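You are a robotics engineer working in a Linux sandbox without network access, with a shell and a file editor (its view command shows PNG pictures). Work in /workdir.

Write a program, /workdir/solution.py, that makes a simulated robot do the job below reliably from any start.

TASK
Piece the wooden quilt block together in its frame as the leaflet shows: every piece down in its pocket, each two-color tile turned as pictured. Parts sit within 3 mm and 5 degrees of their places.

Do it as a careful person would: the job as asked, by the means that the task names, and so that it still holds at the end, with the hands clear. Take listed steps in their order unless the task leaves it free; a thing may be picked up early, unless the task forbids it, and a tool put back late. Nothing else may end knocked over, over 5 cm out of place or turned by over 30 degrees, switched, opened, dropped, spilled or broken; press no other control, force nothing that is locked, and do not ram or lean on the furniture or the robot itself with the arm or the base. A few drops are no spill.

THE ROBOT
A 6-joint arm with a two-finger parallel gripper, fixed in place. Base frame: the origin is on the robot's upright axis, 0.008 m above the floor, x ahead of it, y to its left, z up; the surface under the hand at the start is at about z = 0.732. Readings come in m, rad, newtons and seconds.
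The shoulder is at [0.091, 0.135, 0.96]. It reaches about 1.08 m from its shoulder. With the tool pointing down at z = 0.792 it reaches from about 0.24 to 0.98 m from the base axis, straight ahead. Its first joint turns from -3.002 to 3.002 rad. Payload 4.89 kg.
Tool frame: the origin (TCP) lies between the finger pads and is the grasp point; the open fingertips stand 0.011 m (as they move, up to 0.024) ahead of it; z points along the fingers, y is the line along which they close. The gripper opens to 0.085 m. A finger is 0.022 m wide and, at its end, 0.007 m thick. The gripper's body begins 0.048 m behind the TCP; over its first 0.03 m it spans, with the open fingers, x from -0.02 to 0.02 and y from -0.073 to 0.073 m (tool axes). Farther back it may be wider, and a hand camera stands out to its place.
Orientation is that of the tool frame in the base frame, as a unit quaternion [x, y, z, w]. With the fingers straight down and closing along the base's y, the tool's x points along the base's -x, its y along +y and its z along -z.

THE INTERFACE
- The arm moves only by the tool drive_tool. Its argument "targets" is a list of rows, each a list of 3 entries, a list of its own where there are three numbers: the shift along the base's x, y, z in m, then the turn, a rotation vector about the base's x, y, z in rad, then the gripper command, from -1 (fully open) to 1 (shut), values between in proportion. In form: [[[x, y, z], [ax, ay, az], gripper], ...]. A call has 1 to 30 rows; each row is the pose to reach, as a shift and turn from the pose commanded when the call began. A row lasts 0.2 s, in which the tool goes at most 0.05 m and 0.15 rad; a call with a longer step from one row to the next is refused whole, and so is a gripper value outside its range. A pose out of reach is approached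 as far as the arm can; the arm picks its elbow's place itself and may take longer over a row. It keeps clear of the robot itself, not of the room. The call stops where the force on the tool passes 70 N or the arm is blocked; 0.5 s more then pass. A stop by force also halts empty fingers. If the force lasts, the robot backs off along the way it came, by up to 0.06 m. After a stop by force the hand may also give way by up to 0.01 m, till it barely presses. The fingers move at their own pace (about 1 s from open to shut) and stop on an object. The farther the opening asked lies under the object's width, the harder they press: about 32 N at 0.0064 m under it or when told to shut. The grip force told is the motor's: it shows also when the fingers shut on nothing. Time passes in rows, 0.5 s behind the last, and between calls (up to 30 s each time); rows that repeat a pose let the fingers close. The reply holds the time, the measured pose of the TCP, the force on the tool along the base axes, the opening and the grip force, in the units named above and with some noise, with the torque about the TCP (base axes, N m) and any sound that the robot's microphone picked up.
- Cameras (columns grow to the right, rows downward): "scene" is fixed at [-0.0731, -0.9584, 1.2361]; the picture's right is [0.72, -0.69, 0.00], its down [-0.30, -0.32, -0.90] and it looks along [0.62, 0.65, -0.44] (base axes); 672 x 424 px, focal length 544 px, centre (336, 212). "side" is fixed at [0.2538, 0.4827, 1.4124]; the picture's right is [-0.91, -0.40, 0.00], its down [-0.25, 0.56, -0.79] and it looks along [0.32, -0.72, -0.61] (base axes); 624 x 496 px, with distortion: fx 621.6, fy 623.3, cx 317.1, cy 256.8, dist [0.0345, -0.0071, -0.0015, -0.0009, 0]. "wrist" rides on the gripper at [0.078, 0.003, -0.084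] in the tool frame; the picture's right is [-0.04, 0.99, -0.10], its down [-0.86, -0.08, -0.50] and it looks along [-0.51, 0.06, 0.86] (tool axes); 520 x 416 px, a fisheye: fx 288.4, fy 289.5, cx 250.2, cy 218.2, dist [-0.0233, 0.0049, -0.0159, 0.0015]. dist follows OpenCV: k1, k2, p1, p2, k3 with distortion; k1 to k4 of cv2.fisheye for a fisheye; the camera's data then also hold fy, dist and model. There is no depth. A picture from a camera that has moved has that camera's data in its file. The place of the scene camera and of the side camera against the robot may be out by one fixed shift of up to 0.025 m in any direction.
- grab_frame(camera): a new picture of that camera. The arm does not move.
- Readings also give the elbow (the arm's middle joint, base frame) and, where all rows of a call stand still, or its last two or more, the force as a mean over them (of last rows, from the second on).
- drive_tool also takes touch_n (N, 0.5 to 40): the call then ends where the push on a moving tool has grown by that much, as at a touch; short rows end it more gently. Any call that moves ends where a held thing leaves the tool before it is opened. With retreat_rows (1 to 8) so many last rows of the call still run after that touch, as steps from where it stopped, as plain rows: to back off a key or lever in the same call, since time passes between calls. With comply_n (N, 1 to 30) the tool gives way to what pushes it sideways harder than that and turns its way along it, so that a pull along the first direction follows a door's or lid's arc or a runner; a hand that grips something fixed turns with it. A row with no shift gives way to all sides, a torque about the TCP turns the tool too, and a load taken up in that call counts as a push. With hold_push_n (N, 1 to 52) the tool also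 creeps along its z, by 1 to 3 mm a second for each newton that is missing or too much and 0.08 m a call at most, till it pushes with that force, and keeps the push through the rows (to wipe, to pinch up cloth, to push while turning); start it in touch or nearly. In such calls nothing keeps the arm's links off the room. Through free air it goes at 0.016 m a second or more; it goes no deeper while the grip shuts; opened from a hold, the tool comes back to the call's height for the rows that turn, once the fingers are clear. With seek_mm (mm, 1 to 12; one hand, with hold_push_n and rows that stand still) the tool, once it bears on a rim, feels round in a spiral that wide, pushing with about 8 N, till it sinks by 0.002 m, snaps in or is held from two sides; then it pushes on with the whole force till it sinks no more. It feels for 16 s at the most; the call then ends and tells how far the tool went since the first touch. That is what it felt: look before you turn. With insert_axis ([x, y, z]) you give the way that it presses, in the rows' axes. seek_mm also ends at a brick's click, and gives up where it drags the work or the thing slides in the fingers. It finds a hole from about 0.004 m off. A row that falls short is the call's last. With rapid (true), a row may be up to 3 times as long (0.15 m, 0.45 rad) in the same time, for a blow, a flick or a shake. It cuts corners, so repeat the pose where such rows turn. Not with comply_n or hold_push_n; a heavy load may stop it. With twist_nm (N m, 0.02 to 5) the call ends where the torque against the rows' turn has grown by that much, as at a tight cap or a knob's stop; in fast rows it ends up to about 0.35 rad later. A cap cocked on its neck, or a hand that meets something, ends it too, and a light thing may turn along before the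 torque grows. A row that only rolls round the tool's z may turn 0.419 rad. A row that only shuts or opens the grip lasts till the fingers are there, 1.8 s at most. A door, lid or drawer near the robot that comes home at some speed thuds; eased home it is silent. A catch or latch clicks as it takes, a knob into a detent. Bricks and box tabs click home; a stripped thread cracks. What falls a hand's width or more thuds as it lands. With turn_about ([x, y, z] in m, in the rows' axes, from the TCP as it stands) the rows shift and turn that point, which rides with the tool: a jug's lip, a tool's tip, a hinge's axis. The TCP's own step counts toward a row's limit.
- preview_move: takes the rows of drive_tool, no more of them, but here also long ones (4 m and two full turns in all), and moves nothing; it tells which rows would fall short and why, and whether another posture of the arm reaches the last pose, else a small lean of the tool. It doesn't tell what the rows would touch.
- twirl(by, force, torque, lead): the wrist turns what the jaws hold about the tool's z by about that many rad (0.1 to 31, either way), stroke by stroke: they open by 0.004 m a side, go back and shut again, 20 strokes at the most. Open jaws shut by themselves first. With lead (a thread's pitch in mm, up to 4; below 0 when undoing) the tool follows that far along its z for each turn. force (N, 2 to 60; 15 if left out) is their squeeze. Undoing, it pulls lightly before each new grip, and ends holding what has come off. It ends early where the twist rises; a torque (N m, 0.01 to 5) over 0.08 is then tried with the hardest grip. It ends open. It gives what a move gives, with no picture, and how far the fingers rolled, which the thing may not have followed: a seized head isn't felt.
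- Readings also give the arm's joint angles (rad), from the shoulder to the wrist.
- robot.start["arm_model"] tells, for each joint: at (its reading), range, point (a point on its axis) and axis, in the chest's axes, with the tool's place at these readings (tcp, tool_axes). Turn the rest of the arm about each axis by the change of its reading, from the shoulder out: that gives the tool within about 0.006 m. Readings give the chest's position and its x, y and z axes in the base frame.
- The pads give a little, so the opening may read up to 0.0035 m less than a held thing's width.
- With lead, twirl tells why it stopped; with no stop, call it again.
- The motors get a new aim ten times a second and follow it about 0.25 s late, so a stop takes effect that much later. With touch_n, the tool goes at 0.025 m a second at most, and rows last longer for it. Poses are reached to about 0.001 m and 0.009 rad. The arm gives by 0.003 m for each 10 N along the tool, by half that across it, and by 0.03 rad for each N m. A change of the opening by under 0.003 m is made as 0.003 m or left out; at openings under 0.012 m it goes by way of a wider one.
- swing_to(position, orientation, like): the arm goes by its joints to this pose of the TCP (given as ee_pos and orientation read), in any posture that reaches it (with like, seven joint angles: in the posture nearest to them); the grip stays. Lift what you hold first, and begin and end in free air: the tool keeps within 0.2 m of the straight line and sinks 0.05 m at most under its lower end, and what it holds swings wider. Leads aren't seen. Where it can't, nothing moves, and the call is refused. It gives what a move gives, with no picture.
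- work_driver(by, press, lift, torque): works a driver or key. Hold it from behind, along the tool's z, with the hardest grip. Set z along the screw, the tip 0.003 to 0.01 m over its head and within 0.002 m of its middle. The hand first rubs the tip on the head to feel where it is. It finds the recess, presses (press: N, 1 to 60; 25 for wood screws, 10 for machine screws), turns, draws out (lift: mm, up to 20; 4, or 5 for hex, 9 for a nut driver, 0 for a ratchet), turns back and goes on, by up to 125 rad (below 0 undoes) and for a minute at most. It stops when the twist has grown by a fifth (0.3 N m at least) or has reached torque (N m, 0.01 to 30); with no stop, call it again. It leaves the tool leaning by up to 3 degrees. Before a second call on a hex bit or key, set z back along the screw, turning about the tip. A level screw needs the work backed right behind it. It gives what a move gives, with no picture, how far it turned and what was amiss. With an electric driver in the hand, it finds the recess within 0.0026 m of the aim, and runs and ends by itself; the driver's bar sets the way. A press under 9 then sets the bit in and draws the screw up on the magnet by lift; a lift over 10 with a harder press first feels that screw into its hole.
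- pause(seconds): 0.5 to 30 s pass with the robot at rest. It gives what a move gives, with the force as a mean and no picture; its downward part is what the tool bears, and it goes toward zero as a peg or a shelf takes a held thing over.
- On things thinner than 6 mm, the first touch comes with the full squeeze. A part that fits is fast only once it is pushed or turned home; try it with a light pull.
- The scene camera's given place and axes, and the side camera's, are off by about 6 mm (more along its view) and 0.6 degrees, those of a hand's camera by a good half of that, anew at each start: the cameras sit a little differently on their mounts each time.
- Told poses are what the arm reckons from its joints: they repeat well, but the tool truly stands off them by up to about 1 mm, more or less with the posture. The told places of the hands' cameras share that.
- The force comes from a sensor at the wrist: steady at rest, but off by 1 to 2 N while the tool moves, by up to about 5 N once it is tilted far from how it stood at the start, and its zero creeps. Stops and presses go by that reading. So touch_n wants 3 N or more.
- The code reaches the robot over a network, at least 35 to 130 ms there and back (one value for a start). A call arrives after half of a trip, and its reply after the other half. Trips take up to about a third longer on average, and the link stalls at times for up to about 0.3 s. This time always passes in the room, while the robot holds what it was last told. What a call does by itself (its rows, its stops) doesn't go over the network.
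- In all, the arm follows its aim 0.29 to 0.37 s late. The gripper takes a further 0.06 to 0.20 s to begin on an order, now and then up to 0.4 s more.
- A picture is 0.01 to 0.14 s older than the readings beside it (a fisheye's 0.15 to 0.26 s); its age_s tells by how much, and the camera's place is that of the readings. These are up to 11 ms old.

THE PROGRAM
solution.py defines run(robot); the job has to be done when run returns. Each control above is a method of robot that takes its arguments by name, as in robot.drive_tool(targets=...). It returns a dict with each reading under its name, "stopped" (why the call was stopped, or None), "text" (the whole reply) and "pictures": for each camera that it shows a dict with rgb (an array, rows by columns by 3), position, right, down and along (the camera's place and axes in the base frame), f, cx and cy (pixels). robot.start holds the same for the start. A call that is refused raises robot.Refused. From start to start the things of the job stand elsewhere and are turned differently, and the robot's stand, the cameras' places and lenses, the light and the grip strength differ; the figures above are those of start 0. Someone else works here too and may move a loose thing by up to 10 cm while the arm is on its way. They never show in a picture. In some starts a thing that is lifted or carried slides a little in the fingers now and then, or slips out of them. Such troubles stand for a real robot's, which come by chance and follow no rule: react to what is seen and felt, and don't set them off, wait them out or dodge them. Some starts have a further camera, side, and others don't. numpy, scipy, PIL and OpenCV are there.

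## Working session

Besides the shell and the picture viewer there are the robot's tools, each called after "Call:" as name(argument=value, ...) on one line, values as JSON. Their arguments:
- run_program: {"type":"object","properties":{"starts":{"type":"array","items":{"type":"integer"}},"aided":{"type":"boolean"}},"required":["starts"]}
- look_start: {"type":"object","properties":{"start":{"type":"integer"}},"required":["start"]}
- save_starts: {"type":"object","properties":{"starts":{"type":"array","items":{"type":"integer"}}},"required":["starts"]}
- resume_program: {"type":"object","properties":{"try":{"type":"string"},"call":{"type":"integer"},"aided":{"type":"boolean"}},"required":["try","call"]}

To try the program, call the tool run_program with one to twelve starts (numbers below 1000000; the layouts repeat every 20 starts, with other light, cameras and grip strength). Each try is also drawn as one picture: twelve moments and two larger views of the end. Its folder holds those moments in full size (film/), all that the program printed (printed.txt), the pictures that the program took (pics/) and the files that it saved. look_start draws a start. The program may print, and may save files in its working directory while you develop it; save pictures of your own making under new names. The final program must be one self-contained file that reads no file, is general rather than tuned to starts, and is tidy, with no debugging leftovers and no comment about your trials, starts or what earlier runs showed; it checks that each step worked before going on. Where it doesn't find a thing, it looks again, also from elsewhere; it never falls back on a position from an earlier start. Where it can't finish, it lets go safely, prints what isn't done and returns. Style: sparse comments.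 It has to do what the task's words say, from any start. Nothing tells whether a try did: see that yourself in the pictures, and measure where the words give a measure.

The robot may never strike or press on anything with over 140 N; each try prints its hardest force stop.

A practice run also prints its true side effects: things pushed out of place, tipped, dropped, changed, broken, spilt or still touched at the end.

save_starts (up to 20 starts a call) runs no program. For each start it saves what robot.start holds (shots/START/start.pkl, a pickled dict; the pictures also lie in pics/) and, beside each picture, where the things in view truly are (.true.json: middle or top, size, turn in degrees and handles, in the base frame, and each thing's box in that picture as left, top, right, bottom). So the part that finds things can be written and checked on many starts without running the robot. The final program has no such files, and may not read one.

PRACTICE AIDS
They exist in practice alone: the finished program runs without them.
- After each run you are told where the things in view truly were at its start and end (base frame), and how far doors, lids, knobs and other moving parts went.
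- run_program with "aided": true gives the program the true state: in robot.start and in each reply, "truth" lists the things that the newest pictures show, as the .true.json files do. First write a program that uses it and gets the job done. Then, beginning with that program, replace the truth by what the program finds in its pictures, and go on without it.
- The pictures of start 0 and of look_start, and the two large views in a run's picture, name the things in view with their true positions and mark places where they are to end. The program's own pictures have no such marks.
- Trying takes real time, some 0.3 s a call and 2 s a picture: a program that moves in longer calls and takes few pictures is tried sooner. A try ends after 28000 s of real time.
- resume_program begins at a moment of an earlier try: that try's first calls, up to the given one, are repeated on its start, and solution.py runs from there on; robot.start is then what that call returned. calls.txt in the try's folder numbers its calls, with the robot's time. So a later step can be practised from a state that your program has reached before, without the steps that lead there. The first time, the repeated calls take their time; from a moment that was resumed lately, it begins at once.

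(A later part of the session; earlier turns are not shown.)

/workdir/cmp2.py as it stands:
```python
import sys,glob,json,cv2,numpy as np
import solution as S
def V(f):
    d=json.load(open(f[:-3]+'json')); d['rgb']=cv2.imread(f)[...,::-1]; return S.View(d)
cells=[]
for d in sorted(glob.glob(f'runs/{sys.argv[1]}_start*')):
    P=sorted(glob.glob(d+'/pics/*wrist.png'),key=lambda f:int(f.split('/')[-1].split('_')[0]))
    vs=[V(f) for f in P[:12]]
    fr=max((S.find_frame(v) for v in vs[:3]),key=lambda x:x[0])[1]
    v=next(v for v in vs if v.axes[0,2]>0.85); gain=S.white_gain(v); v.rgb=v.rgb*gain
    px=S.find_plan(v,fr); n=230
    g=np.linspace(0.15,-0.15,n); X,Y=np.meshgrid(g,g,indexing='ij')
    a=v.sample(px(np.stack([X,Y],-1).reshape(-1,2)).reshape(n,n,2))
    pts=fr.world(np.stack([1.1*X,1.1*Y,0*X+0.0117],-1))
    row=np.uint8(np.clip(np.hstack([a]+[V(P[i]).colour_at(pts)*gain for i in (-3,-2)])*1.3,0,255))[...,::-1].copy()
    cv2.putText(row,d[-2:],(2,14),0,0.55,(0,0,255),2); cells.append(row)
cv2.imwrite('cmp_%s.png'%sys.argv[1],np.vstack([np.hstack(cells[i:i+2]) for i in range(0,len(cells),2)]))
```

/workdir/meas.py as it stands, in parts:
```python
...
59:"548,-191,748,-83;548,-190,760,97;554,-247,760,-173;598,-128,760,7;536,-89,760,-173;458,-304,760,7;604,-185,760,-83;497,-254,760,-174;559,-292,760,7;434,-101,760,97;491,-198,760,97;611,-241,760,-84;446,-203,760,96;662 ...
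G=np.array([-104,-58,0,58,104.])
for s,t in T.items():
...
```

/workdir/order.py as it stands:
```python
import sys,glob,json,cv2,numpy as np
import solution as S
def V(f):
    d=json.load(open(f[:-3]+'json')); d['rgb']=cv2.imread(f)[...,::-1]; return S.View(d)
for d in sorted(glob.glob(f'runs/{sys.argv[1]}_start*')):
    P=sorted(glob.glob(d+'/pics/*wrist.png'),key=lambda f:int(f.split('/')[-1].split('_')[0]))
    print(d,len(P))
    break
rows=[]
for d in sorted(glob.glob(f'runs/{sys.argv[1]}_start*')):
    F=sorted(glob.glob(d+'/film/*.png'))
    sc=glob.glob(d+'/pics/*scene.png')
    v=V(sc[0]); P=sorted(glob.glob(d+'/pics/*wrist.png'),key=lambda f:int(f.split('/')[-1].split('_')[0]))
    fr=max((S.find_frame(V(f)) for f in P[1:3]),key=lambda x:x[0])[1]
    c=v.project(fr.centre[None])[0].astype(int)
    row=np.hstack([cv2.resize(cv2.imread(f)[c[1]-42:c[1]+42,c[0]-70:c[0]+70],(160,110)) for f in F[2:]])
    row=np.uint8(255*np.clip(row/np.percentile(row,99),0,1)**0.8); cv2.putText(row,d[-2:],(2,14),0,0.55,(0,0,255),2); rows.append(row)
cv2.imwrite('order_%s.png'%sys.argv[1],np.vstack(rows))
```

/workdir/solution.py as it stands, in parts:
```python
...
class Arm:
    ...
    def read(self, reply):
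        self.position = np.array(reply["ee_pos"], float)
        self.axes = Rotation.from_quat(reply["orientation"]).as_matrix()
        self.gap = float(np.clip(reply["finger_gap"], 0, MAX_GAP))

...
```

Call:
run_program(starts=[1003,20417,31288,40552,77721,123466,250009,333324,481920,600007,745662,999985])

```text
start 1003: the program ran to its end; ended at 800 s after 405 calls; force stops 0; side effects: none; picture: runs/016_start1003/film.png
truly, at the start (base frame, m): quilt frame middle [0.647, -0.146, 0.749], turned -98.0 degrees; yellow middle tile middle [0.481, 0.135, 0.747], turned -172.0 degrees; green and cream tile middle [0.633, 0.222, 0.749], turned 149.0 degrees; red and cream tile middle [0.498, 0.21, 0.749], turned -39.0 degrees; blue border strip middle [0.572, -0.395, 0.749], turned 82.0 degrees; orange corner block middle [0.539, -0.349, 0.749], turned -96.0 degrees; green and cream tile middle [0.59, 0.054, 0.749], turned -146.0 degrees; red and cream tile middle [0.625, 0.156, 0.749], turned -41.0 degrees; blue border strip middle [0.61, -0.412, 0.749], turned 80.0 degrees; orange corner block middle [0.486, -0.188, 0.749], turned -138.0 degrees; green and cream tile middle [0.861, 0.135, 0.741], turned 65.0 degrees; red and cream tile middle [0.781, 0.27, 0.746], turned -29.0 degrees; blue border strip middle [0.681, -0.408, 0.749], turned 83.0 degrees; orange corner block middle [0.496, -0.444, 0.749], turned -109.0 degrees; green and cream tile middle [0.568, 0.24, 0.749], turned 177.0 degrees; red and cream tile middle [0.511, 0.056, 0.749], turned 103.0 degrees
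truly, at the end (base frame, m): quilt frame middle [0.646, -0.146, 0.749], turned -98.0 degrees; yellow middle tile middle [0.645, -0.146, 0.761], turned 173.0 degrees; green and cream tile middle [0.589, -0.139, 0.761], turned 82.0 degrees; red and cream tile middle [0.71, -0.097, 0.761], turned -8.0 degrees; blue border strip middle [0.748, -0.16, 0.761], turned 82.0 degrees; orange corner block middle [0.735, -0.261, 0.761], turned -98.0 degrees; green and cream tile middle [0.639, -0.203, 0.761], turned 172.0 degrees; red and cream tile middle [0.695, -0.211, 0.761], turned -97.0 degrees; blue border strip middle [0.544, -0.133, 0.761], turned 83.0 degrees; orange corner block middle [0.761, -0.058, 0.761], turned 172.0 degrees; green and cream tile middle [0.653, -0.09, 0.761], turned -8.0 degrees; red and cream tile middle [0.582, -0.195, 0.761], turned 173.0 degrees; blue border strip middle [0.659, -0.045, 0.761], turned -7.0 degrees; orange corner block middle [0.53, -0.234, 0.761], turned -97.0 degrees; green and cream tile middle [0.702, -0.153, 0.761], turned -98.0 degrees; red and cream tile middle [0.596, -0.082, 0.761], turned 82.0 degrees
Trying again: the piece slipped out of the fingers
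The quilt block is complete.

start 20417: the program ran to its end; ended at 790 s after 408 calls; force stops 0; side effects: none; picture: runs/016_start20417/film.png
truly, at the start (base frame, m): quilt frame middle [0.657, -0.165, 0.762], turned -85.0 degrees; yellow middle tile middle [0.509, -0.008, 0.762], turned -139.0 degrees; green and cream tile middle [0.608, 0.071, 0.762], turned 33.0 degrees; red and cream tile middle [0.736, 0.102, 0.762], turned -39.0 degrees; blue border strip middle [0.617, -0.43, 0.762], turned 95.0 degrees; orange corner block middle [0.607, -0.322, 0.762], turned 177.0 degrees; green and cream tile middle [0.456, 0.148, 0.762], turned 128.0 degrees; red and cream tile middle [0.461, 0.07, 0.762], turned -29.0 degrees; blue border strip middle [0.655, -0.418, 0.762], turned 97.0 degrees; orange corner block middle [0.546, -0.403, 0.762], turned 7.0 degrees; green and cream tile middle [0.613, 0.0, 0.762], turned -34.0 degrees; red and cream tile middle [0.533, 0.235, 0.758], turned 41.0 degrees; blue border strip middle [0.7, -0.395, 0.762], turned 103.0 degrees; orange corner block middle [0.51, -0.441, 0.762], turned -174.0 degrees; green and cream tile middle [0.671, 0.268, 0.754], turned 89.0 degrees; red and cream tile middle [0.54, 0.11, 0.762], turned 98.0 degrees
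truly, at the end (base frame, m): quilt frame middle [0.656, -0.166, 0.762], turned -85.0 degrees; yellow middle tile middle [0.656, -0.165, 0.773], turned -175.0 degrees; green and cream tile middle [0.713, -0.16, 0.773], turned -85.0 degrees; red and cream tile middle [0.709, -0.103, 0.773], turned 5.0 degrees; blue border strip middle [0.554, -0.175, 0.773], turned 95.0 degrees; orange corner block middle [0.769, -0.258, 0.773], turned 95.0 degrees; green and cream tile middle [0.662, -0.222, 0.773], turned -175.0 degrees; red and cream tile middle [0.719, -0.218, 0.773], turned -85.0 degrees; blue border strip middle [0.759, -0.157, 0.773], turned 95.0 degrees; orange corner block middle [0.75, -0.054, 0.773], turned 5.0 degrees; green and cream tile middle [0.651, -0.109, 0.773], turned 5.0 degrees; red and cream tile middle [0.605, -0.228, 0.773], turned -175.0 degrees; blue border strip middle [0.647, -0.063, 0.773], turned -175.0 degrees; orange corner block middle [0.564, -0.278, 0.773], turned -175.0 degrees; green and cream tile middle [0.6, -0.171, 0.773], turned 95.0 degrees; red and cream tile middle [0.594, -0.114, 0.773], turned 95.0 degrees
Trying again: the green tile looks different from close by
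The quilt block is complete.

start 31288: the program ran to its end; ended at 736 s after 391 calls; force stops 0; side effects: none; picture: runs/016_start31288/film.png
truly, at the start (base frame, m): quilt frame middle [0.564, -0.192, 0.754], turned -94.0 degrees; yellow middle tile middle [0.531, 0.224, 0.746], turned 30.0 degrees; green and cream tile middle [0.454, 0.028, 0.754], turned -170.0 degrees; red and cream tile middle [0.367, 0.153, 0.754], turned 76.0 degrees; blue border strip middle [0.525, -0.455, 0.754], turned -108.0 degrees; orange corner block middle [0.45, -0.338, 0.754], turned -144.0 degrees; green and cream tile middle [0.579, 0.088, 0.754], turned -49.0 degrees; red and cream tile middle [0.626, -0.024, 0.754], turned -89.0 degrees; blue border strip middle [0.591, -0.412, 0.754], turned -88.0 degrees; orange corner block middle [0.466, -0.439, 0.754], turned -139.0 degrees; green and cream tile middle [0.522, -0.026, 0.754], turned 100.0 degrees; red and cream tile middle [0.664, 0.09, 0.754], turned 36.0 degrees; blue border strip middle [0.658, -0.429, 0.754], turned 98.0 degrees; orange corner block middle [0.487, -0.343, 0.754], turned 12.0 degrees; green and cream tile middle [0.473, 0.137, 0.754], turned 85.0 degrees; red and cream tile middle [0.453, 0.219, 0.746], turned 99.0 degrees
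truly, at the end (base frame, m): quilt frame middle [0.562, -0.193, 0.754], turned -94.0 degrees; yellow middle tile middle [0.563, -0.192, 0.765], turned 86.0 degrees; green and cream tile middle [0.559, -0.248, 0.765], turned 176.0 degrees; red and cream tile middle [0.503, -0.245, 0.765], turned 176.0 degrees; blue border strip middle [0.462, -0.186, 0.765], turned -94.0 degrees; orange corner block middle [0.656, -0.3, 0.765], turned 176.0 degrees; green and cream tile middle [0.618, -0.196, 0.765], turned -94.0 degrees; red and cream tile middle [0.614, -0.252, 0.765], turned -94.0 degrees; blue border strip middle [0.663, -0.2, 0.765], turned 86.0 degrees; orange corner block middle [0.67, -0.099, 0.765], turned 176.0 degrees; green and cream tile middle [0.566, -0.137, 0.765], turned -4.0 degrees; red and cream tile middle [0.51, -0.133, 0.765], turned 86.0 degrees; blue border strip middle [0.569, -0.093, 0.765], turned 176.0 degrees; orange corner block middle [0.455, -0.286, 0.765], turned -4.0 degrees; green and cream tile middle [0.507, -0.19, 0.765], turned 86.0 degrees; red and cream tile middle [0.622, -0.141, 0.765], turned -4.0 degrees
The quilt block is complete.

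start 40552: the program ran to its end; ended at 776 s after 415 calls; force stops 0; side effects: none; picture: runs/016_start40552/film.png
truly, at the start (base frame, m): quilt frame middle [0.653, -0.282, 0.753], turned -93.0 degrees; yellow middle tile middle [0.688, 0.125, 0.745], turned -172.0 degrees; green and cream tile middle [0.509, 0.081, 0.753], turned 80.0 degrees; red and cream tile middle [0.6, 0.13, 0.745], turned 22.0 degrees; blue border strip middle [0.559, -0.536, 0.753], turned 75.0 degrees; orange corner block middle [0.514, -0.515, 0.753], turned -128.0 degrees; green and cream tile middle [0.628, 0.023, 0.753], turned 74.0 degrees; red and cream tile middle [0.731, 0.016, 0.753], turned 60.0 degrees; blue border strip middle [0.627, -0.512, 0.753], turned -77.0 degrees; orange corner block middle [0.73, -0.438, 0.753], turned -174.0 degrees; green and cream tile middle [0.796, 0.113, 0.749], turned -131.0 degrees; red and cream tile middle [0.528, -0.013, 0.753], turned -122.0 degrees; blue border strip middle [0.684, -0.528, 0.753], turned 91.0 degrees; orange corner block middle [0.505, -0.448, 0.753], turned 56.0 degrees; green and cream tile middle [0.602, -0.102, 0.753], turned 150.0 degrees; red and cream tile middle [0.494, -0.133, 0.753], turned -52.0 degrees
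truly, at the end (base frame, m): quilt frame middle [0.653, -0.282, 0.753], turned -93.0 degrees; yellow middle tile middle [0.654, -0.282, 0.765], turned 87.0 degrees; green and cream tile middle [0.657, -0.224, 0.765], turned -3.0 degrees; red and cream tile middle [0.599, -0.22, 0.765], turned 87.0 degrees; blue border strip middle [0.659, -0.177, 0.765], turned -3.0 degrees; orange corner block middle [0.554, -0.172, 0.765], turned -93.0 degrees; green and cream tile middle [0.595, -0.278, 0.765], turned 87.0 degrees; red and cream tile middle [0.715, -0.227, 0.765], turned -3.0 degrees; blue border strip middle [0.758, -0.289, 0.765], turned 87.0 degrees; orange corner block middle [0.753, -0.393, 0.765], turned -93.0 degrees; green and cream tile middle [0.711, -0.286, 0.765], turned -93.0 degrees; red and cream tile middle [0.592, -0.337, 0.765], turned 177.0 degrees; blue border strip middle [0.648, -0.387, 0.765], turned 177.0 degrees; orange corner block middle [0.542, -0.381, 0.765], turned 87.0 degrees; green and cream tile middle [0.65, -0.34, 0.765], turned 177.0 degrees; red and cream tile middle [0.709, -0.344, 0.765], turned -93.0 degrees
Trying again: the strip looks different from close by
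Trying again: the strip may not sit right
The quilt block is complete.

start 77721: the program ran to its end; ended at 729 s after 389 calls; force stops 0; side effects: none; picture: runs/016_start77721/film.png
truly, at the start (base frame, m): quilt frame middle [0.588, -0.167, 0.751], turned -93.0 degrees; yellow middle tile middle [0.583, 0.0, 0.751], turned -58.0 degrees; red and cream tile middle [0.696, 0.083, 0.751], turned -150.0 degrees; green and cream tile middle [0.735, 0.212, 0.751], turned -130.0 degrees; blue border strip middle [0.491, -0.441, 0.751], turned 98.0 degrees; orange corner block middle [0.498, -0.31, 0.751], turned 85.0 degrees; red and cream tile middle [0.627, 0.066, 0.751], turned -11.0 degrees; green and cream tile middle [0.427, 0.088, 0.751], turned 138.0 degrees; blue border strip middle [0.559, -0.493, 0.751], turned 117.0 degrees; orange corner block middle [0.428, -0.406, 0.751], turned -101.0 degrees; red and cream tile middle [0.56, 0.214, 0.751], turned -39.0 degrees; green and cream tile middle [0.687, -0.005, 0.751], turned -174.0 degrees; blue border strip middle [0.61, -0.45, 0.751], turned 91.0 degrees; orange corner block middle [0.609, -0.329, 0.751], turned -78.0 degrees; red and cream tile middle [0.421, -0.136, 0.751], turned -122.0 degrees; green and cream tile middle [0.506, 0.096, 0.751], turned -156.0 degrees
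truly, at the end (base frame, m): quilt frame middle [0.586, -0.167, 0.751], turned -93.0 degrees; yellow middle tile middle [0.587, -0.166, 0.762], turned -93.0 degrees; red and cream tile middle [0.642, -0.169, 0.762], turned -93.0 degrees; green and cream tile middle [0.645, -0.113, 0.762], turned -3.0 degrees; blue border strip middle [0.486, -0.162, 0.762], turned -93.0 degrees; orange corner block middle [0.682, -0.272, 0.762], turned -3.0 degrees; red and cream tile middle [0.531, -0.165, 0.762], turned 87.0 degrees; green and cream tile middle [0.533, -0.108, 0.762], turned 87.0 degrees; blue border strip middle [0.581, -0.267, 0.762], turned 177.0 degrees; orange corner block middle [0.481, -0.262, 0.762], turned -93.0 degrees; red and cream tile middle [0.589, -0.111, 0.762], turned -3.0 degrees; green and cream tile middle [0.528, -0.22, 0.762], turned 177.0 degrees; blue border strip middle [0.592, -0.067, 0.762], turned 177.0 degrees; orange corner block middle [0.49, -0.062, 0.762], turned -93.0 degrees; red and cream tile middle [0.584, -0.222, 0.762], turned 177.0 degrees; green and cream tile middle [0.639, -0.225, 0.762], turned -93.0 degrees
The quilt block is complete.

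start 123466: the program ran to its end; ended at 774 s after 381 calls; force stops 0; side effects: none; picture: runs/016_start123466/film.png
truly, at the start (base frame, m): quilt frame middle [0.461, -0.304, 0.764], turned -97.0 degrees; yellow middle tile middle [0.396, -0.006, 0.764], turned -104.0 degrees; red and cream tile middle [0.349, 0.119, 0.761], turned -19.0 degrees; green and cream tile middle [0.326, -0.015, 0.764], turned -81.0 degrees; blue border strip middle [0.363, -0.57, 0.764], turned 92.0 degrees; orange corner block middle [0.322, -0.444, 0.764], turned 166.0 degrees; red and cream tile middle [0.42, -0.093, 0.764], turned 37.0 degrees; green and cream tile middle [0.561, -0.029, 0.764], turned -4.0 degrees; blue border strip middle [0.423, -0.564, 0.764], turned -94.0 degrees; orange corner block middle [0.299, -0.534, 0.764], turned 118.0 degrees; red and cream tile middle [0.552, -0.128, 0.764], turned 142.0 degrees; green and cream tile middle [0.423, 0.058, 0.764], turned -10.0 degrees; blue border strip middle [0.478, -0.548, 0.764], turned -93.0 degrees; orange corner block middle [0.312, -0.568, 0.764], turned 83.0 degrees; red and cream tile middle [0.617, 0.026, 0.764], turned -129.0 degrees; green and cream tile middle [0.32, -0.117, 0.764], turned -1.0 degrees
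truly, at the end (base frame, m): quilt frame middle [0.46, -0.303, 0.764], turned -97.0 degrees; yellow middle tile middle [0.461, -0.303, 0.776], turned -97.0 degrees; red and cream tile middle [0.518, -0.311, 0.776], turned -97.0 degrees; green and cream tile middle [0.512, -0.369, 0.776], turned -97.0 degrees; blue border strip middle [0.473, -0.198, 0.776], turned 173.0 degrees; orange corner block middle [0.341, -0.396, 0.776], turned 83.0 degrees; red and cream tile middle [0.468, -0.245, 0.776], turned -7.0 degrees; green and cream tile middle [0.408, -0.237, 0.776], turned 83.0 degrees; blue border strip middle [0.565, -0.317, 0.776], turned -97.0 degrees; orange corner block middle [0.579, -0.211, 0.776], turned 83.0 degrees; red and cream tile middle [0.454, -0.362, 0.776], turned 173.0 degrees; green and cream tile middle [0.394, -0.355, 0.776], turned 173.0 degrees; blue border strip middle [0.354, -0.291, 0.776], turned -97.0 degrees; orange corner block middle [0.553, -0.421, 0.776], turned 173.0 degrees; red and cream tile middle [0.402, -0.296, 0.776], turned 83.0 degrees; green and cream tile middle [0.526, -0.251, 0.776], turned -7.0 degrees
The quilt block is complete.

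start 250009: the program ran to its end; ended at 884 s after 475 calls; force stops 0; side effects: none; picture: runs/016_start250009/film.png
truly, at the start (base frame, m): quilt frame middle [0.489, -0.141, 0.751], turned -97.0 degrees; yellow middle tile middle [0.355, 0.13, 0.751], turned -3.0 degrees; green and cream tile middle [0.507, 0.104, 0.751], turned -47.0 degrees; red and cream tile middle [0.408, 0.237, 0.751], turned 75.0 degrees; blue border strip middle [0.383, -0.413, 0.751], turned 74.0 degrees; orange corner block middle [0.344, -0.298, 0.751], turned 60.0 degrees; green and cream tile middle [0.481, 0.195, 0.751], turned -19.0 degrees; red and cream tile middle [0.474, 0.031, 0.751], turned -22.0 degrees; blue border strip middle [0.438, -0.417, 0.751], turned -98.0 degrees; orange corner block middle [0.334, -0.336, 0.751], turned -28.0 degrees; green and cream tile middle [0.606, 0.048, 0.751], turned 116.0 degrees; red and cream tile middle [0.613, 0.134, 0.751], turned -52.0 degrees; blue border strip middle [0.485, -0.432, 0.751], turned 84.0 degrees; orange corner block middle [0.324, -0.433, 0.751], turned -43.0 degrees; green and cream tile middle [0.648, 0.203, 0.751], turned 100.0 degrees; red and cream tile middle [0.318, -0.081, 0.75], turned -165.0 degrees
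truly, at the end (base frame, m): quilt frame middle [0.488, -0.141, 0.751], turned -97.0 degrees; yellow middle tile middle [0.489, -0.141, 0.764], turned -7.0 degrees; green and cream tile middle [0.549, -0.149, 0.764], turned -97.0 degrees; red and cream tile middle [0.435, -0.073, 0.764], turned 83.0 degrees; blue border strip middle [0.502, -0.032, 0.764], turned -7.0 degrees; orange corner block middle [0.584, -0.262, 0.764], turned -7.0 degrees; green and cream tile middle [0.496, -0.081, 0.764], turned -7.0 degrees; red and cream tile middle [0.542, -0.208, 0.764], turned -97.0 degrees; blue border strip middle [0.475, -0.25, 0.764], turned 173.0 degrees; orange corner block middle [0.367, -0.236, 0.764], turned -7.0 degrees; green and cream tile middle [0.428, -0.133, 0.764], turned 83.0 degrees; red and cream tile middle [0.557, -0.087, 0.764], turned -7.0 degrees; blue border strip middle [0.379, -0.128, 0.764], turned 83.0 degrees; orange corner block middle [0.393, -0.019, 0.764], turned -7.0 degrees; green and cream tile middle [0.481, -0.201, 0.764], turned 173.0 degrees; red and cream tile middle [0.42, -0.194, 0.764], turned 173.0 degrees
Trying again: the piece slipped out of the fingers
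Trying again: the piece slipped out of the fingers
Trying again: the piece slipped out of the fingers
Trying again: the piece slipped out of the fingers
The quilt block is complete.

start 333324: the program ran to its end; ended at 774 s after 422 calls; force stops 0; side effects: none; picture: runs/016_start333324/film.png
truly, at the start (base frame, m): quilt frame middle [0.644, -0.133, 0.763], turned -94.0 degrees; yellow middle tile middle [0.521, 0.03, 0.763], turned -25.0 degrees; red and cream tile middle [0.533, 0.197, 0.763], turned -31.0 degrees; green and cream tile middle [0.579, 0.067, 0.763], turned -176.0 degrees; blue border strip middle [0.64, -0.28, 0.763], turned 0.0 degrees; orange corner block middle [0.517, -0.313, 0.763], turned 103.0 degrees; red and cream tile middle [0.553, 0.129, 0.763], turned -146.0 degrees; green and cream tile middle [0.71, 0.28, 0.755], turned -12.0 degrees; blue border strip middle [0.64, -0.385, 0.763], turned 87.0 degrees; orange corner block middle [0.506, -0.374, 0.763], turned 94.0 degrees; red and cream tile middle [0.647, 0.145, 0.763], turned -174.0 degrees; green and cream tile middle [0.813, 0.165, 0.759], turned 105.0 degrees; blue border strip middle [0.697, -0.381, 0.763], turned -106.0 degrees; orange corner block middle [0.514, -0.425, 0.763], turned -82.0 degrees; red and cream tile middle [0.703, 0.167, 0.763], turned -163.0 degrees; green and cream tile middle [0.782, 0.275, 0.755], turned 156.0 degrees
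truly, at the end (base frame, m): quilt frame middle [0.643, -0.133, 0.763], turned -94.0 degrees; yellow middle tile middle [0.643, -0.134, 0.774], turned -4.0 degrees; red and cream tile middle [0.646, -0.08, 0.774], turned -4.0 degrees; green and cream tile middle [0.693, -0.19, 0.774], turned -94.0 degrees; blue border strip middle [0.637, -0.229, 0.774], turned -4.0 degrees; orange corner block middle [0.745, -0.044, 0.774], turned 86.0 degrees; red and cream tile middle [0.59, -0.13, 0.774], turned 86.0 degrees; green and cream tile middle [0.7, -0.083, 0.774], turned -4.0 degrees; blue border strip middle [0.547, -0.127, 0.774], turned 86.0 degrees; orange corner block middle [0.54, -0.223, 0.774], turned 86.0 degrees; red and cream tile middle [0.696, -0.137, 0.774], turned -94.0 degrees; green and cream tile middle [0.593, -0.077, 0.774], turned 86.0 degrees; blue border strip middle [0.739, -0.14, 0.774], turned -94.0 degrees; orange corner block middle [0.553, -0.031, 0.774], turned -94.0 degrees; red and cream tile middle [0.639, -0.186, 0.774], turned 176.0 degrees; green and cream tile middle [0.586, -0.183, 0.774], turned 176.0 degrees
Trying again: the piece slipped out of the fingers
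Trying again: the piece slipped out of the fingers
The quilt block is complete.

start 481920: the program ran to its end; ended at 791 s after 401 calls; force stops 0; side effects: none; picture: runs/016_start481920/film.png
truly, at the start (base frame, m): quilt frame middle [0.586, -0.259, 0.748], turned -97.0 degrees; yellow middle tile middle [0.446, 0.065, 0.748], turned -29.0 degrees; green and cream tile middle [0.462, -0.033, 0.748], turned -107.0 degrees; red and cream tile middle [0.637, 0.033, 0.748], turned -177.0 degrees; blue border strip middle [0.549, -0.429, 0.748], turned -8.0 degrees; orange corner block middle [0.429, -0.45, 0.748], turned -140.0 degrees; green and cream tile middle [0.548, -0.084, 0.748], turned 13.0 degrees; red and cream tile middle [0.572, 0.093, 0.748], turned 58.0 degrees; blue border strip middle [0.513, -0.553, 0.748], turned 31.0 degrees; orange corner block middle [0.432, -0.381, 0.748], turned -111.0 degrees; green and cream tile middle [0.532, -0.001, 0.748], turned -157.0 degrees; red and cream tile middle [0.726, 0.126, 0.747], turned 101.0 degrees; blue border strip middle [0.612, -0.551, 0.748], turned 93.0 degrees; orange corner block middle [0.453, -0.482, 0.748], turned 139.0 degrees; green and cream tile middle [0.668, -0.095, 0.748], turned -23.0 degrees; red and cream tile middle [0.72, 0.014, 0.748], turned 145.0 degrees
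truly, at the end (base frame, m): quilt frame middle [0.585, -0.258, 0.748], turned -96.0 degrees; yellow middle tile middle [0.585, -0.258, 0.76], turned -7.0 degrees; green and cream tile middle [0.529, -0.251, 0.76], turned 84.0 degrees; red and cream tile middle [0.522, -0.308, 0.76], turned 174.0 degrees; blue border strip middle [0.596, -0.157, 0.76], turned -6.0 degrees; orange corner block middle [0.698, -0.168, 0.76], turned 174.0 degrees; green and cream tile middle [0.591, -0.202, 0.76], turned -6.0 degrees; red and cream tile middle [0.535, -0.195, 0.76], turned 84.0 degrees; blue border strip middle [0.573, -0.359, 0.76], turned -6.0 degrees; orange corner block middle [0.473, -0.348, 0.76], turned 174.0 degrees; green and cream tile middle [0.578, -0.314, 0.76], turned 174.0 degrees; red and cream tile middle [0.647, -0.208, 0.76], turned -7.0 degrees; blue border strip middle [0.686, -0.27, 0.76], turned -97.0 degrees; orange corner block middle [0.495, -0.146, 0.76], turned 174.0 degrees; green and cream tile middle [0.641, -0.265, 0.76], turned -96.0 degrees; red and cream tile middle [0.635, -0.321, 0.76], turned -97.0 degrees
Trying again: the red tile looks different from close by
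The quilt block is complete.

start 600007: the program ran to its end; ended at 761 s after 404 calls; force stops 0; side effects: none; picture: runs/016_start600007/film.png
truly, at the start (base frame, m): quilt frame middle [0.63, -0.193, 0.758], turned -93.0 degrees; yellow middle tile middle [0.642, 0.213, 0.751], turned -9.0 degrees; green and cream tile middle [0.559, 0.111, 0.758], turned 138.0 degrees; red and cream tile middle [0.492, 0.151, 0.758], turned -125.0 degrees; blue border strip middle [0.533, -0.441, 0.758], turned 99.0 degrees; orange corner block middle [0.463, -0.286, 0.758], turned 100.0 degrees; green and cream tile middle [0.675, 0.126, 0.758], turned -179.0 degrees; red and cream tile middle [0.64, 0.001, 0.758], turned 123.0 degrees; blue border strip middle [0.582, -0.453, 0.758], turned 102.0 degrees; orange corner block middle [0.477, -0.382, 0.758], turned -70.0 degrees; green and cream tile middle [0.796, 0.187, 0.755], turned -114.0 degrees; red and cream tile middle [0.531, 0.22, 0.755], turned 137.0 degrees; blue border strip middle [0.664, -0.429, 0.758], turned 86.0 degrees; orange corner block middle [0.48, -0.434, 0.758], turned 46.0 degrees; green and cream tile middle [0.482, -0.04, 0.758], turned -14.0 degrees; red and cream tile middle [0.481, 0.031, 0.758], turned 142.0 degrees
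truly, at the end (base frame, m): quilt frame middle [0.63, -0.193, 0.758], turned -93.0 degrees; yellow middle tile middle [0.63, -0.193, 0.77], turned -93.0 degrees; green and cream tile middle [0.572, -0.189, 0.77], turned 87.0 degrees; red and cream tile middle [0.691, -0.139, 0.77], turned -3.0 degrees; blue border strip middle [0.636, -0.09, 0.77], turned 177.0 degrees; orange corner block middle [0.52, -0.291, 0.77], turned 87.0 degrees; green and cream tile middle [0.626, -0.251, 0.77], turned 177.0 degrees; red and cream tile middle [0.568, -0.247, 0.77], turned 177.0 degrees; blue border strip middle [0.525, -0.188, 0.77], turned -93.0 degrees; orange corner block middle [0.728, -0.303, 0.77], turned -93.0 degrees; green and cream tile middle [0.687, -0.197, 0.77], turned -93.0 degrees; red and cream tile middle [0.575, -0.132, 0.77], turned 87.0 degrees; blue border strip middle [0.734, -0.2, 0.77], turned 87.0 degrees; orange corner block middle [0.531, -0.083, 0.77], turned 87.0 degrees; green and cream tile middle [0.632, -0.136, 0.77], turned -3.0 degrees; red and cream tile middle [0.684, -0.255, 0.77], turned -93.0 degrees
Trying again: the piece slipped out of the fingers
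The quilt block is complete.

start 745662: the program ran to its end; ended at 778 s after 398 calls; force stops 0; side effects: none; picture: runs/016_start745662/film.png
truly, at the start (base frame, m): quilt frame middle [0.508, -0.094, 0.752], turned -102.0 degrees; yellow middle tile middle [0.529, 0.338, 0.748], turned 72.0 degrees; green and cream tile middle [0.542, 0.186, 0.752], turned 21.0 degrees; red and cream tile middle [0.462, 0.237, 0.752], turned 111.0 degrees; blue border strip middle [0.451, -0.345, 0.752], turned 91.0 degrees; orange corner block middle [0.376, -0.238, 0.752], turned -21.0 degrees; green and cream tile middle [0.396, 0.306, 0.752], turned 30.0 degrees; red and cream tile middle [0.509, 0.104, 0.752], turned 159.0 degrees; blue border strip middle [0.496, -0.361, 0.752], turned 102.0 degrees; orange corner block middle [0.407, -0.331, 0.752], turned -70.0 degrees; green and cream tile middle [0.709, 0.233, 0.744], turned -139.0 degrees; red and cream tile middle [0.363, 0.182, 0.752], turned -21.0 degrees; blue border strip middle [0.556, -0.352, 0.752], turned 97.0 degrees; orange corner block middle [0.38, -0.366, 0.752], turned 137.0 degrees; green and cream tile middle [0.47, 0.299, 0.752], turned 114.0 degrees; red and cream tile middle [0.325, -0.056, 0.749], turned -78.0 degrees
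truly, at the end (base frame, m): quilt frame middle [0.507, -0.094, 0.752], turned -101.0 degrees; yellow middle tile middle [0.506, -0.095, 0.763], turned 78.0 degrees; green and cream tile middle [0.518, -0.042, 0.763], turned -12.0 degrees; red and cream tile middle [0.465, -0.031, 0.763], turned 78.0 degrees; blue border strip middle [0.413, -0.075, 0.763], turned -101.0 degrees; orange corner block middle [0.394, -0.169, 0.763], turned -11.0 degrees; green and cream tile middle [0.455, -0.084, 0.763], turned 78.0 degrees; red and cream tile middle [0.444, -0.136, 0.763], turned 169.0 degrees; blue border strip middle [0.526, 0.0, 0.763], turned 168.0 degrees; orange corner block middle [0.621, -0.02, 0.763], turned -101.0 degrees; green and cream tile middle [0.559, -0.104, 0.763], turned -102.0 degrees; red and cream tile middle [0.57, -0.053, 0.763], turned -11.0 degrees; blue border strip middle [0.488, -0.188, 0.763], turned 169.0 degrees; orange corner block middle [0.431, 0.019, 0.763], turned 169.0 degrees; green and cream tile middle [0.496, -0.146, 0.763], turned 168.0 degrees; red and cream tile middle [0.549, -0.157, 0.763], turned -102.0 degrees
The quilt block is complete.

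start 999985: the program ran to its end; ended at 754 s after 387 calls; force stops 0; side effects: none; picture: runs/016_start999985/film.png
truly, at the start (base frame, m): quilt frame middle [0.613, -0.252, 0.753], turned 88.0 degrees; yellow middle tile middle [0.538, -0.049, 0.753], turned 5.0 degrees; green and cream tile middle [0.613, 0.004, 0.753], turned 178.0 degrees; red and cream tile middle [0.616, 0.137, 0.745], turned 125.0 degrees; blue border strip middle [0.535, -0.535, 0.753], turned 80.0 degrees; orange corner block middle [0.733, -0.416, 0.753], turned 61.0 degrees; green and cream tile middle [0.518, 0.129, 0.749], turned -53.0 degrees; red and cream tile middle [0.601, -0.088, 0.753], turned 81.0 degrees; blue border strip middle [0.579, -0.552, 0.753], turned -97.0 degrees; orange corner block middle [0.618, -0.406, 0.753], turned -169.0 degrees; green and cream tile middle [0.802, -0.014, 0.749], turned -71.0 degrees; red and cream tile middle [0.69, 0.011, 0.753], turned -138.0 degrees; blue border strip middle [0.641, -0.518, 0.753], turned -101.0 degrees; orange corner block middle [0.477, -0.494, 0.753], turned -150.0 degrees; green and cream tile middle [0.695, 0.093, 0.753], turned -94.0 degrees; red and cream tile middle [0.7, -0.09, 0.753], turned 78.0 degrees
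truly, at the end (base frame, m): quilt frame middle [0.612, -0.253, 0.753], turned 88.0 degrees; yellow middle tile middle [0.613, -0.253, 0.765], turned -2.0 degrees; green and cream tile middle [0.551, -0.25, 0.765], turned 88.0 degrees; red and cream tile middle [0.553, -0.19, 0.765], turned 88.0 degrees; blue border strip middle [0.609, -0.362, 0.765], turned -2.0 degrees; orange corner block middle [0.506, -0.14, 0.765], turned 88.0 degrees; green and cream tile middle [0.673, -0.255, 0.765], turned -91.0 degrees; red and cream tile middle [0.675, -0.193, 0.765], turned -2.0 degrees; blue border strip middle [0.722, -0.256, 0.765], turned -92.0 degrees; orange corner block middle [0.5, -0.359, 0.765], turned -92.0 degrees; green and cream tile middle [0.614, -0.192, 0.765], turned -2.0 degrees; red and cream tile middle [0.549, -0.312, 0.765], turned 178.0 degrees; blue border strip middle [0.616, -0.143, 0.765], turned 178.0 degrees; orange corner block middle [0.719, -0.366, 0.765], turned 178.0 degrees; green and cream tile middle [0.61, -0.313, 0.765], turned 178.0 degrees; red and cream tile middle [0.672, -0.316, 0.765], turned -92.0 degrees
The quilt block is complete.
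```

```bash
cd /workdir && cmp solution.py runs/016_start1003/solution.py && cmp solution.py runs/014_start50/solution.py && echo "same file as tried" && python - <<'EOF'
src=open('meas.py').read()
T={1003:"646,-146,749,-98;645,-146,761,173;589,-139,761,82;710,-97,761,-8;748,-160,761,82;735,-261,761,-98;639,-203,761,172;695,-211,761,-97;544,-133,761,83;761,-58,761,172;653,-90,761,-8;582,-195,761,173;659,-45,761,-7;530,-234,761,-97;702,-153,761,-98;596,-82,761,82",
20417:"656,-166,762,-85;656,-165,773,-175;713,-160,773,-85;709,-103,773,5;554,-175,773,95;769,-258,773,95;662,-222,773,-175;719,-218,773,-85;759,-157,773,95;750,-54,773,5;651,-109,773,5;605,-228,773,-175;647,-63,773,-175;564,-278,773,-175;600,-171,773,95;594,-114,773,95",
31288:"562,-193,754,-94;563,-192,765,86;559,-248,765,176;503,-245,765,176;462,-186,765,-94;656,-300,765,176;618,-196,765,-94;614,-252,765,-94;663,-200,765,86;670,-99,765,176;566,-137,765,-4;510,-133,765,86;569,-93,765,176;455,-286,765,-4;507,-190,765,86;622,-141,765,-4",
40552:"653,-282,753,-93;654,-282,765,87;657,-224,765,-3;599,-220,765,87;659,-177,765,-3;554,-172,765,-93;595,-278,765,87;715,-227,765,-3;758,-289,765,87;753,-393,765,-93;711,-286,765,-93;592,-337,765,177;648,-387,765,177;542,-381,765,87;650,-340,765,177;709,-344,765,-93",
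77721:"586,-167,751,-93;587,-166,762,-93;642,-169,762,-93;645,-113,762,-3;486,-162,762,-93;682,-272,762,-3;531,-165,762,87;533,-108,762,87;581,-267,762,177;481,-262,762,-93;589,-111,762,-3;528,-220,762,177;592,-67,762,177;490,-62,762,-93;584,-222,762,177;639,-225,762,-93",
123466:"460,-303,764,-97;461,-303,776,-97;518,-311,776,-97;512,-369,776,-97;473,-198,776,173;341,-396,776,83;468,-245,776,-7;408,-237,776,83;565,-317,776,-97;579,-211,776,83;454,-362,776,173;394,-355,776,173;354,-291,776,-97;553,-421,776,173;402,-296,776,83;526,-251,776,-7",
250009:"488,-141,751,-97;489,-141,764,-7;549,-149,764,-97;435,-73,764,83;502,-32,764,-7;584,-262,764,-7;496,-81,764,-7;542,-208,764,-97;475,-250,764,173;367,-236,764,-7;428,-133,764,83;557,-87,764,-7;379,-128,764,83;393,-19,764,-7;481,-201,764,173;420,-194,764,173",
333324:"643,-133,763,-94;643,-134,774,-4;646,-80,774,-4;693,-190,774,-94;637,-229,774,-4;745,-44,774,86;590,-130,774,86;700,-83,774,-4;547,-127,774,86;540,-223,774,86;696,-137,774,-94;593,-77,774,86;739,-140,774,-94;553,-31,774,-94;639,-186,774,176;586,-183,774,176",
481920:"585,-258,748,-96;585,-258,760,-7;529,-251,760,84;522,-308,760,174;596,-157,760,-6;698,-168,760,174;591,-202,760,-6;535,-195,760,84;573,-359,760,-6;473,-348,760,174;578,-314,760,174;647,-208,760,-7;686,-270,760,-97;495,-146,760,174;641,-265,760,-96;635,-321,760,-97",
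600007:"630,-193,758,-93;630,-193,770,-93;572,-189,770,87;691,-139,770,-3;636,-90,770,177;520,-291,770,87;626,-251,770,177;568,-247,770,177;525,-188,770,-93;728,-303,770,-93;687,-197,770,-93;575,-132,770,87;734,-200,770,87;531,-83,770,87;632,-136,770,-3;684,-255,770,-93",
745662:"507,-94,752,-101;506,-95,763,78;518,-42,763,-12;465,-31,763,78;413,-75,763,-101;394,-169,763,-11;455,-84,763,78;444,-136,763,169;526,0,763,168;621,-20,763,-101;559,-104,763,-102;570,-53,763,-11;488,-188,763,169;431,19,763,169;496,-146,763,168;549,-157,763,-102",
999985:"612,-253,753,88;613,-253,765,-2;551,-250,765,88;553,-190,765,88;609,-362,765,-2;506,-140,765,88;673,-255,765,-91;675,-193,765,-2;722,-256,765,-92;500,-359,765,-92;614,-192,765,-2;549,-312,765,178;616,-143,765,178;719,-366,765,178;610,-313,765,178;672,-316,765,-92"}
import numpy as np
exec(src[src.index('G=np.array'):])
EOF
python cmp2.py 016; python order.py 016; cat runs/01[46]_start*/printed.txt | sort | uniq -c; grep -l slipped runs/01[46]_start*/printed.txt | wc -l
```

```text
same file as tried
1003 scale 0.987 max off 1.9 mm height over frame {np.float64(12.0)} expected 11.5 max turn 1.0 pockets 15
20417 scale 0.989 max off 2.2 mm height over frame {np.float64(11.0)} expected 11.6 max turn 0.0 pockets 15
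31288 scale 0.966 max off 1.4 mm height over frame {np.float64(11.0)} expected 11.3 max turn 0.0 pockets 15
40552 scale 1.010 max off 1.5 mm height over frame {np.float64(12.0)} expected 11.8 max turn 0.0 pockets 15
77721 scale 0.964 max off 1.4 mm height over frame {np.float64(11.0)} expected 11.3 max turn 0.0 pockets 15
123466 scale 1.022 max off 1.2 mm height over frame {np.float64(12.0)} expected 12.0 max turn 0.0 pockets 15
250009 scale 1.052 max off 1.4 mm height over frame {np.float64(13.0)} expected 12.3 max turn 0.0 pockets 15
333324 scale 0.924 max off 1.2 mm height over frame {np.float64(11.0)} expected 10.8 max turn 0.0 pockets 15
481920 scale 0.978 max off 1.4 mm height over frame {np.float64(12.0)} expected 11.4 max turn 1.0 pockets 15
600007 scale 1.001 max off 1.6 mm height over frame {np.float64(12.0)} expected 11.7 max turn 0.0 pockets 15
745662 scale 0.922 max off 2.4 mm height over frame {np.float64(11.0)} expected 10.8 max turn 1.0 pockets 15
999985 scale 1.054 max off 1.4 mm height over frame {np.float64(12.0)} expected 12.3 max turn 1.0 pockets 15
runs/016_start1003 109
     22 The quilt block is complete.
      1 Trying again: the frame is not where it was
      2 Trying again: the green tile looks different from close by
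     16 Trying again: the piece slipped out of the fingers
      1 Trying again: the red tile looks different from close by
      2 Trying again: the strip looks different from close by
      1 Trying again: the strip may not sit right
8
```

View /workdir/cmp_016.png

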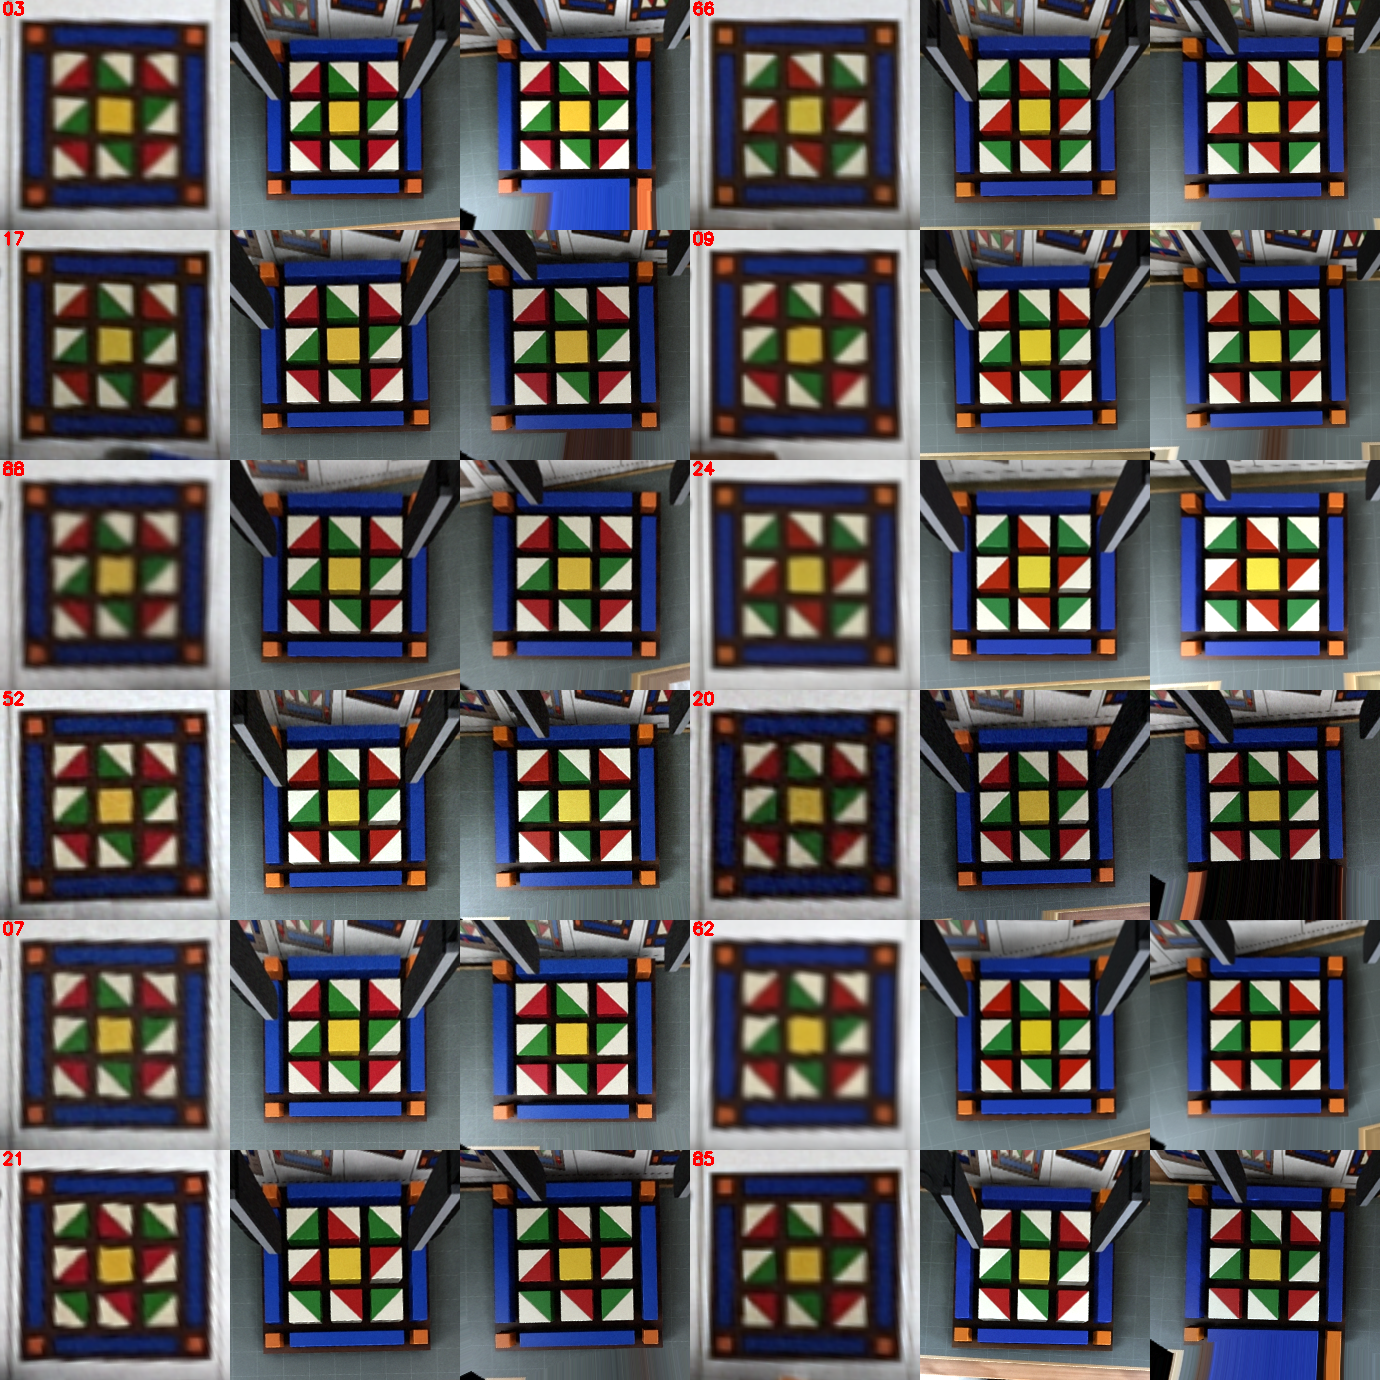

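View /workdir/order_016.png

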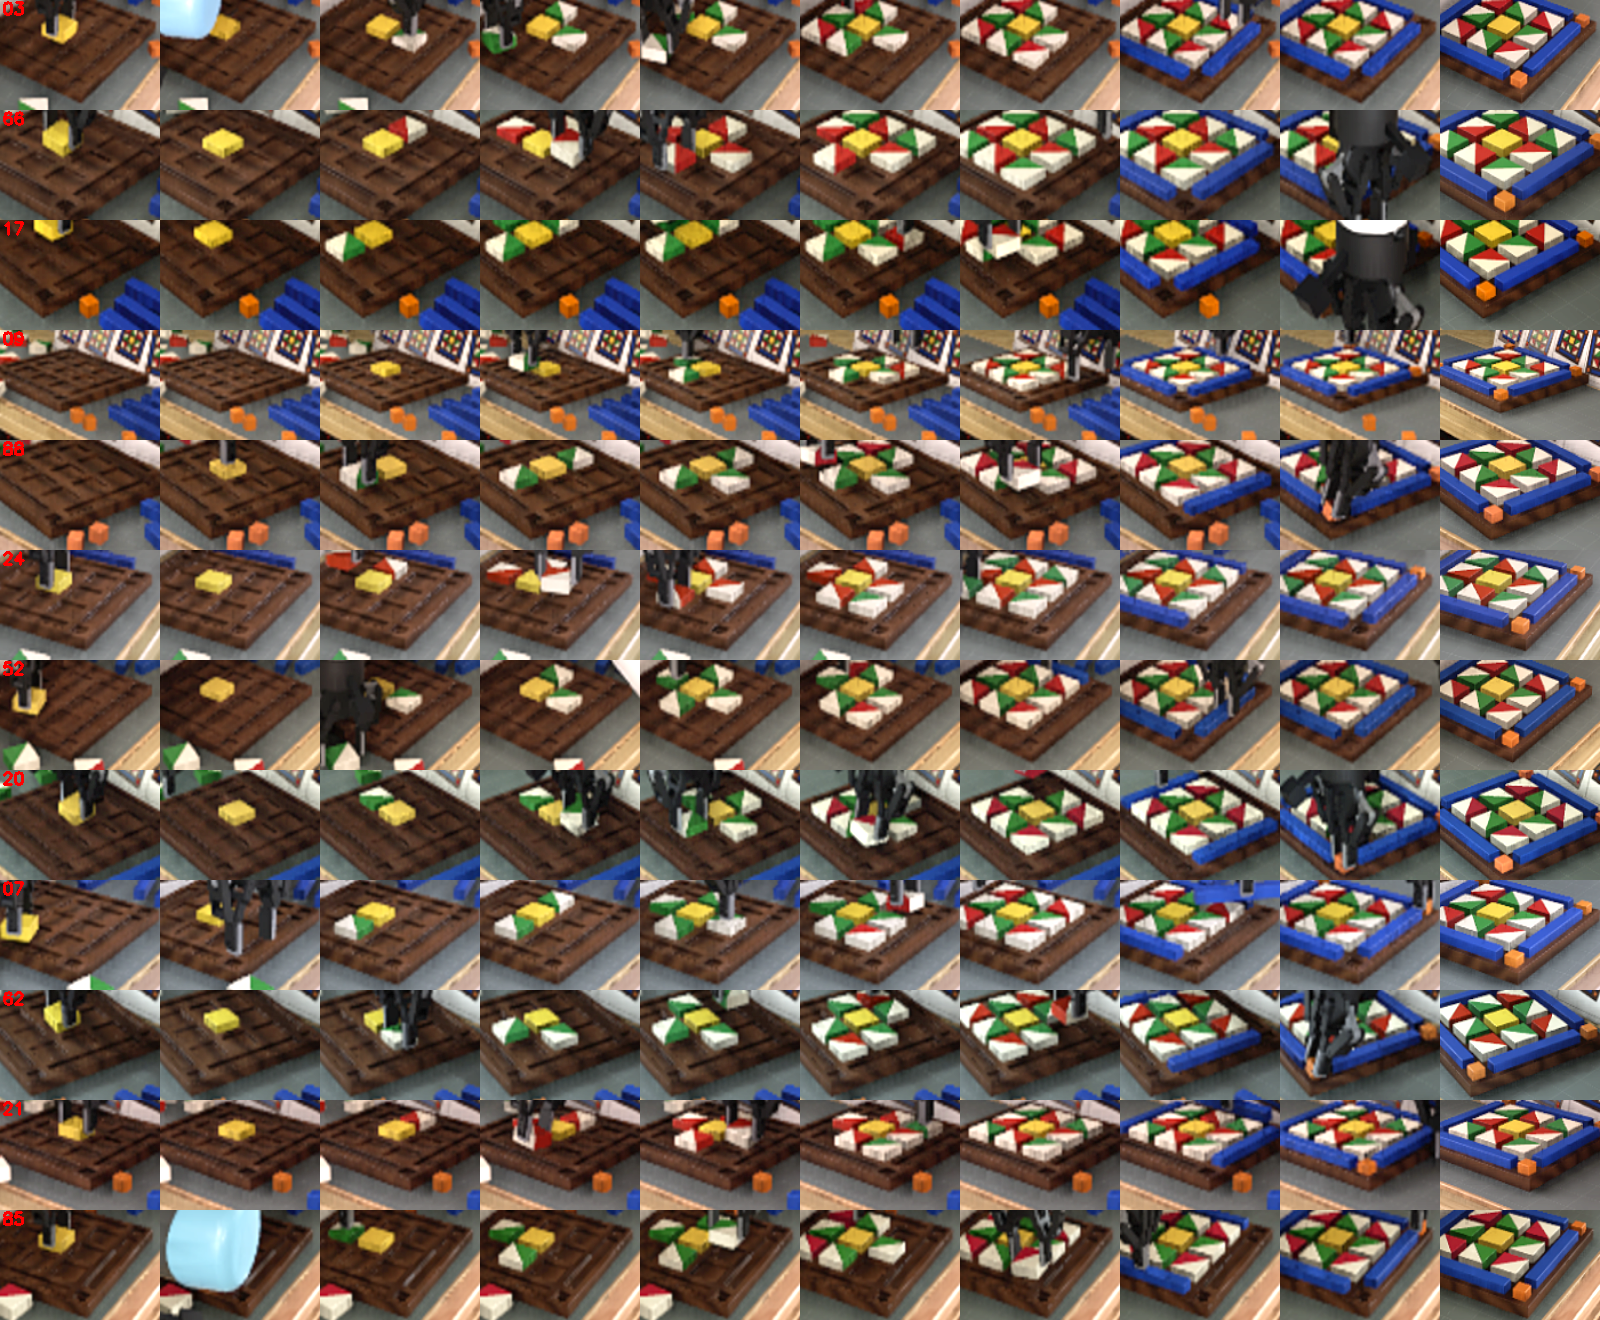

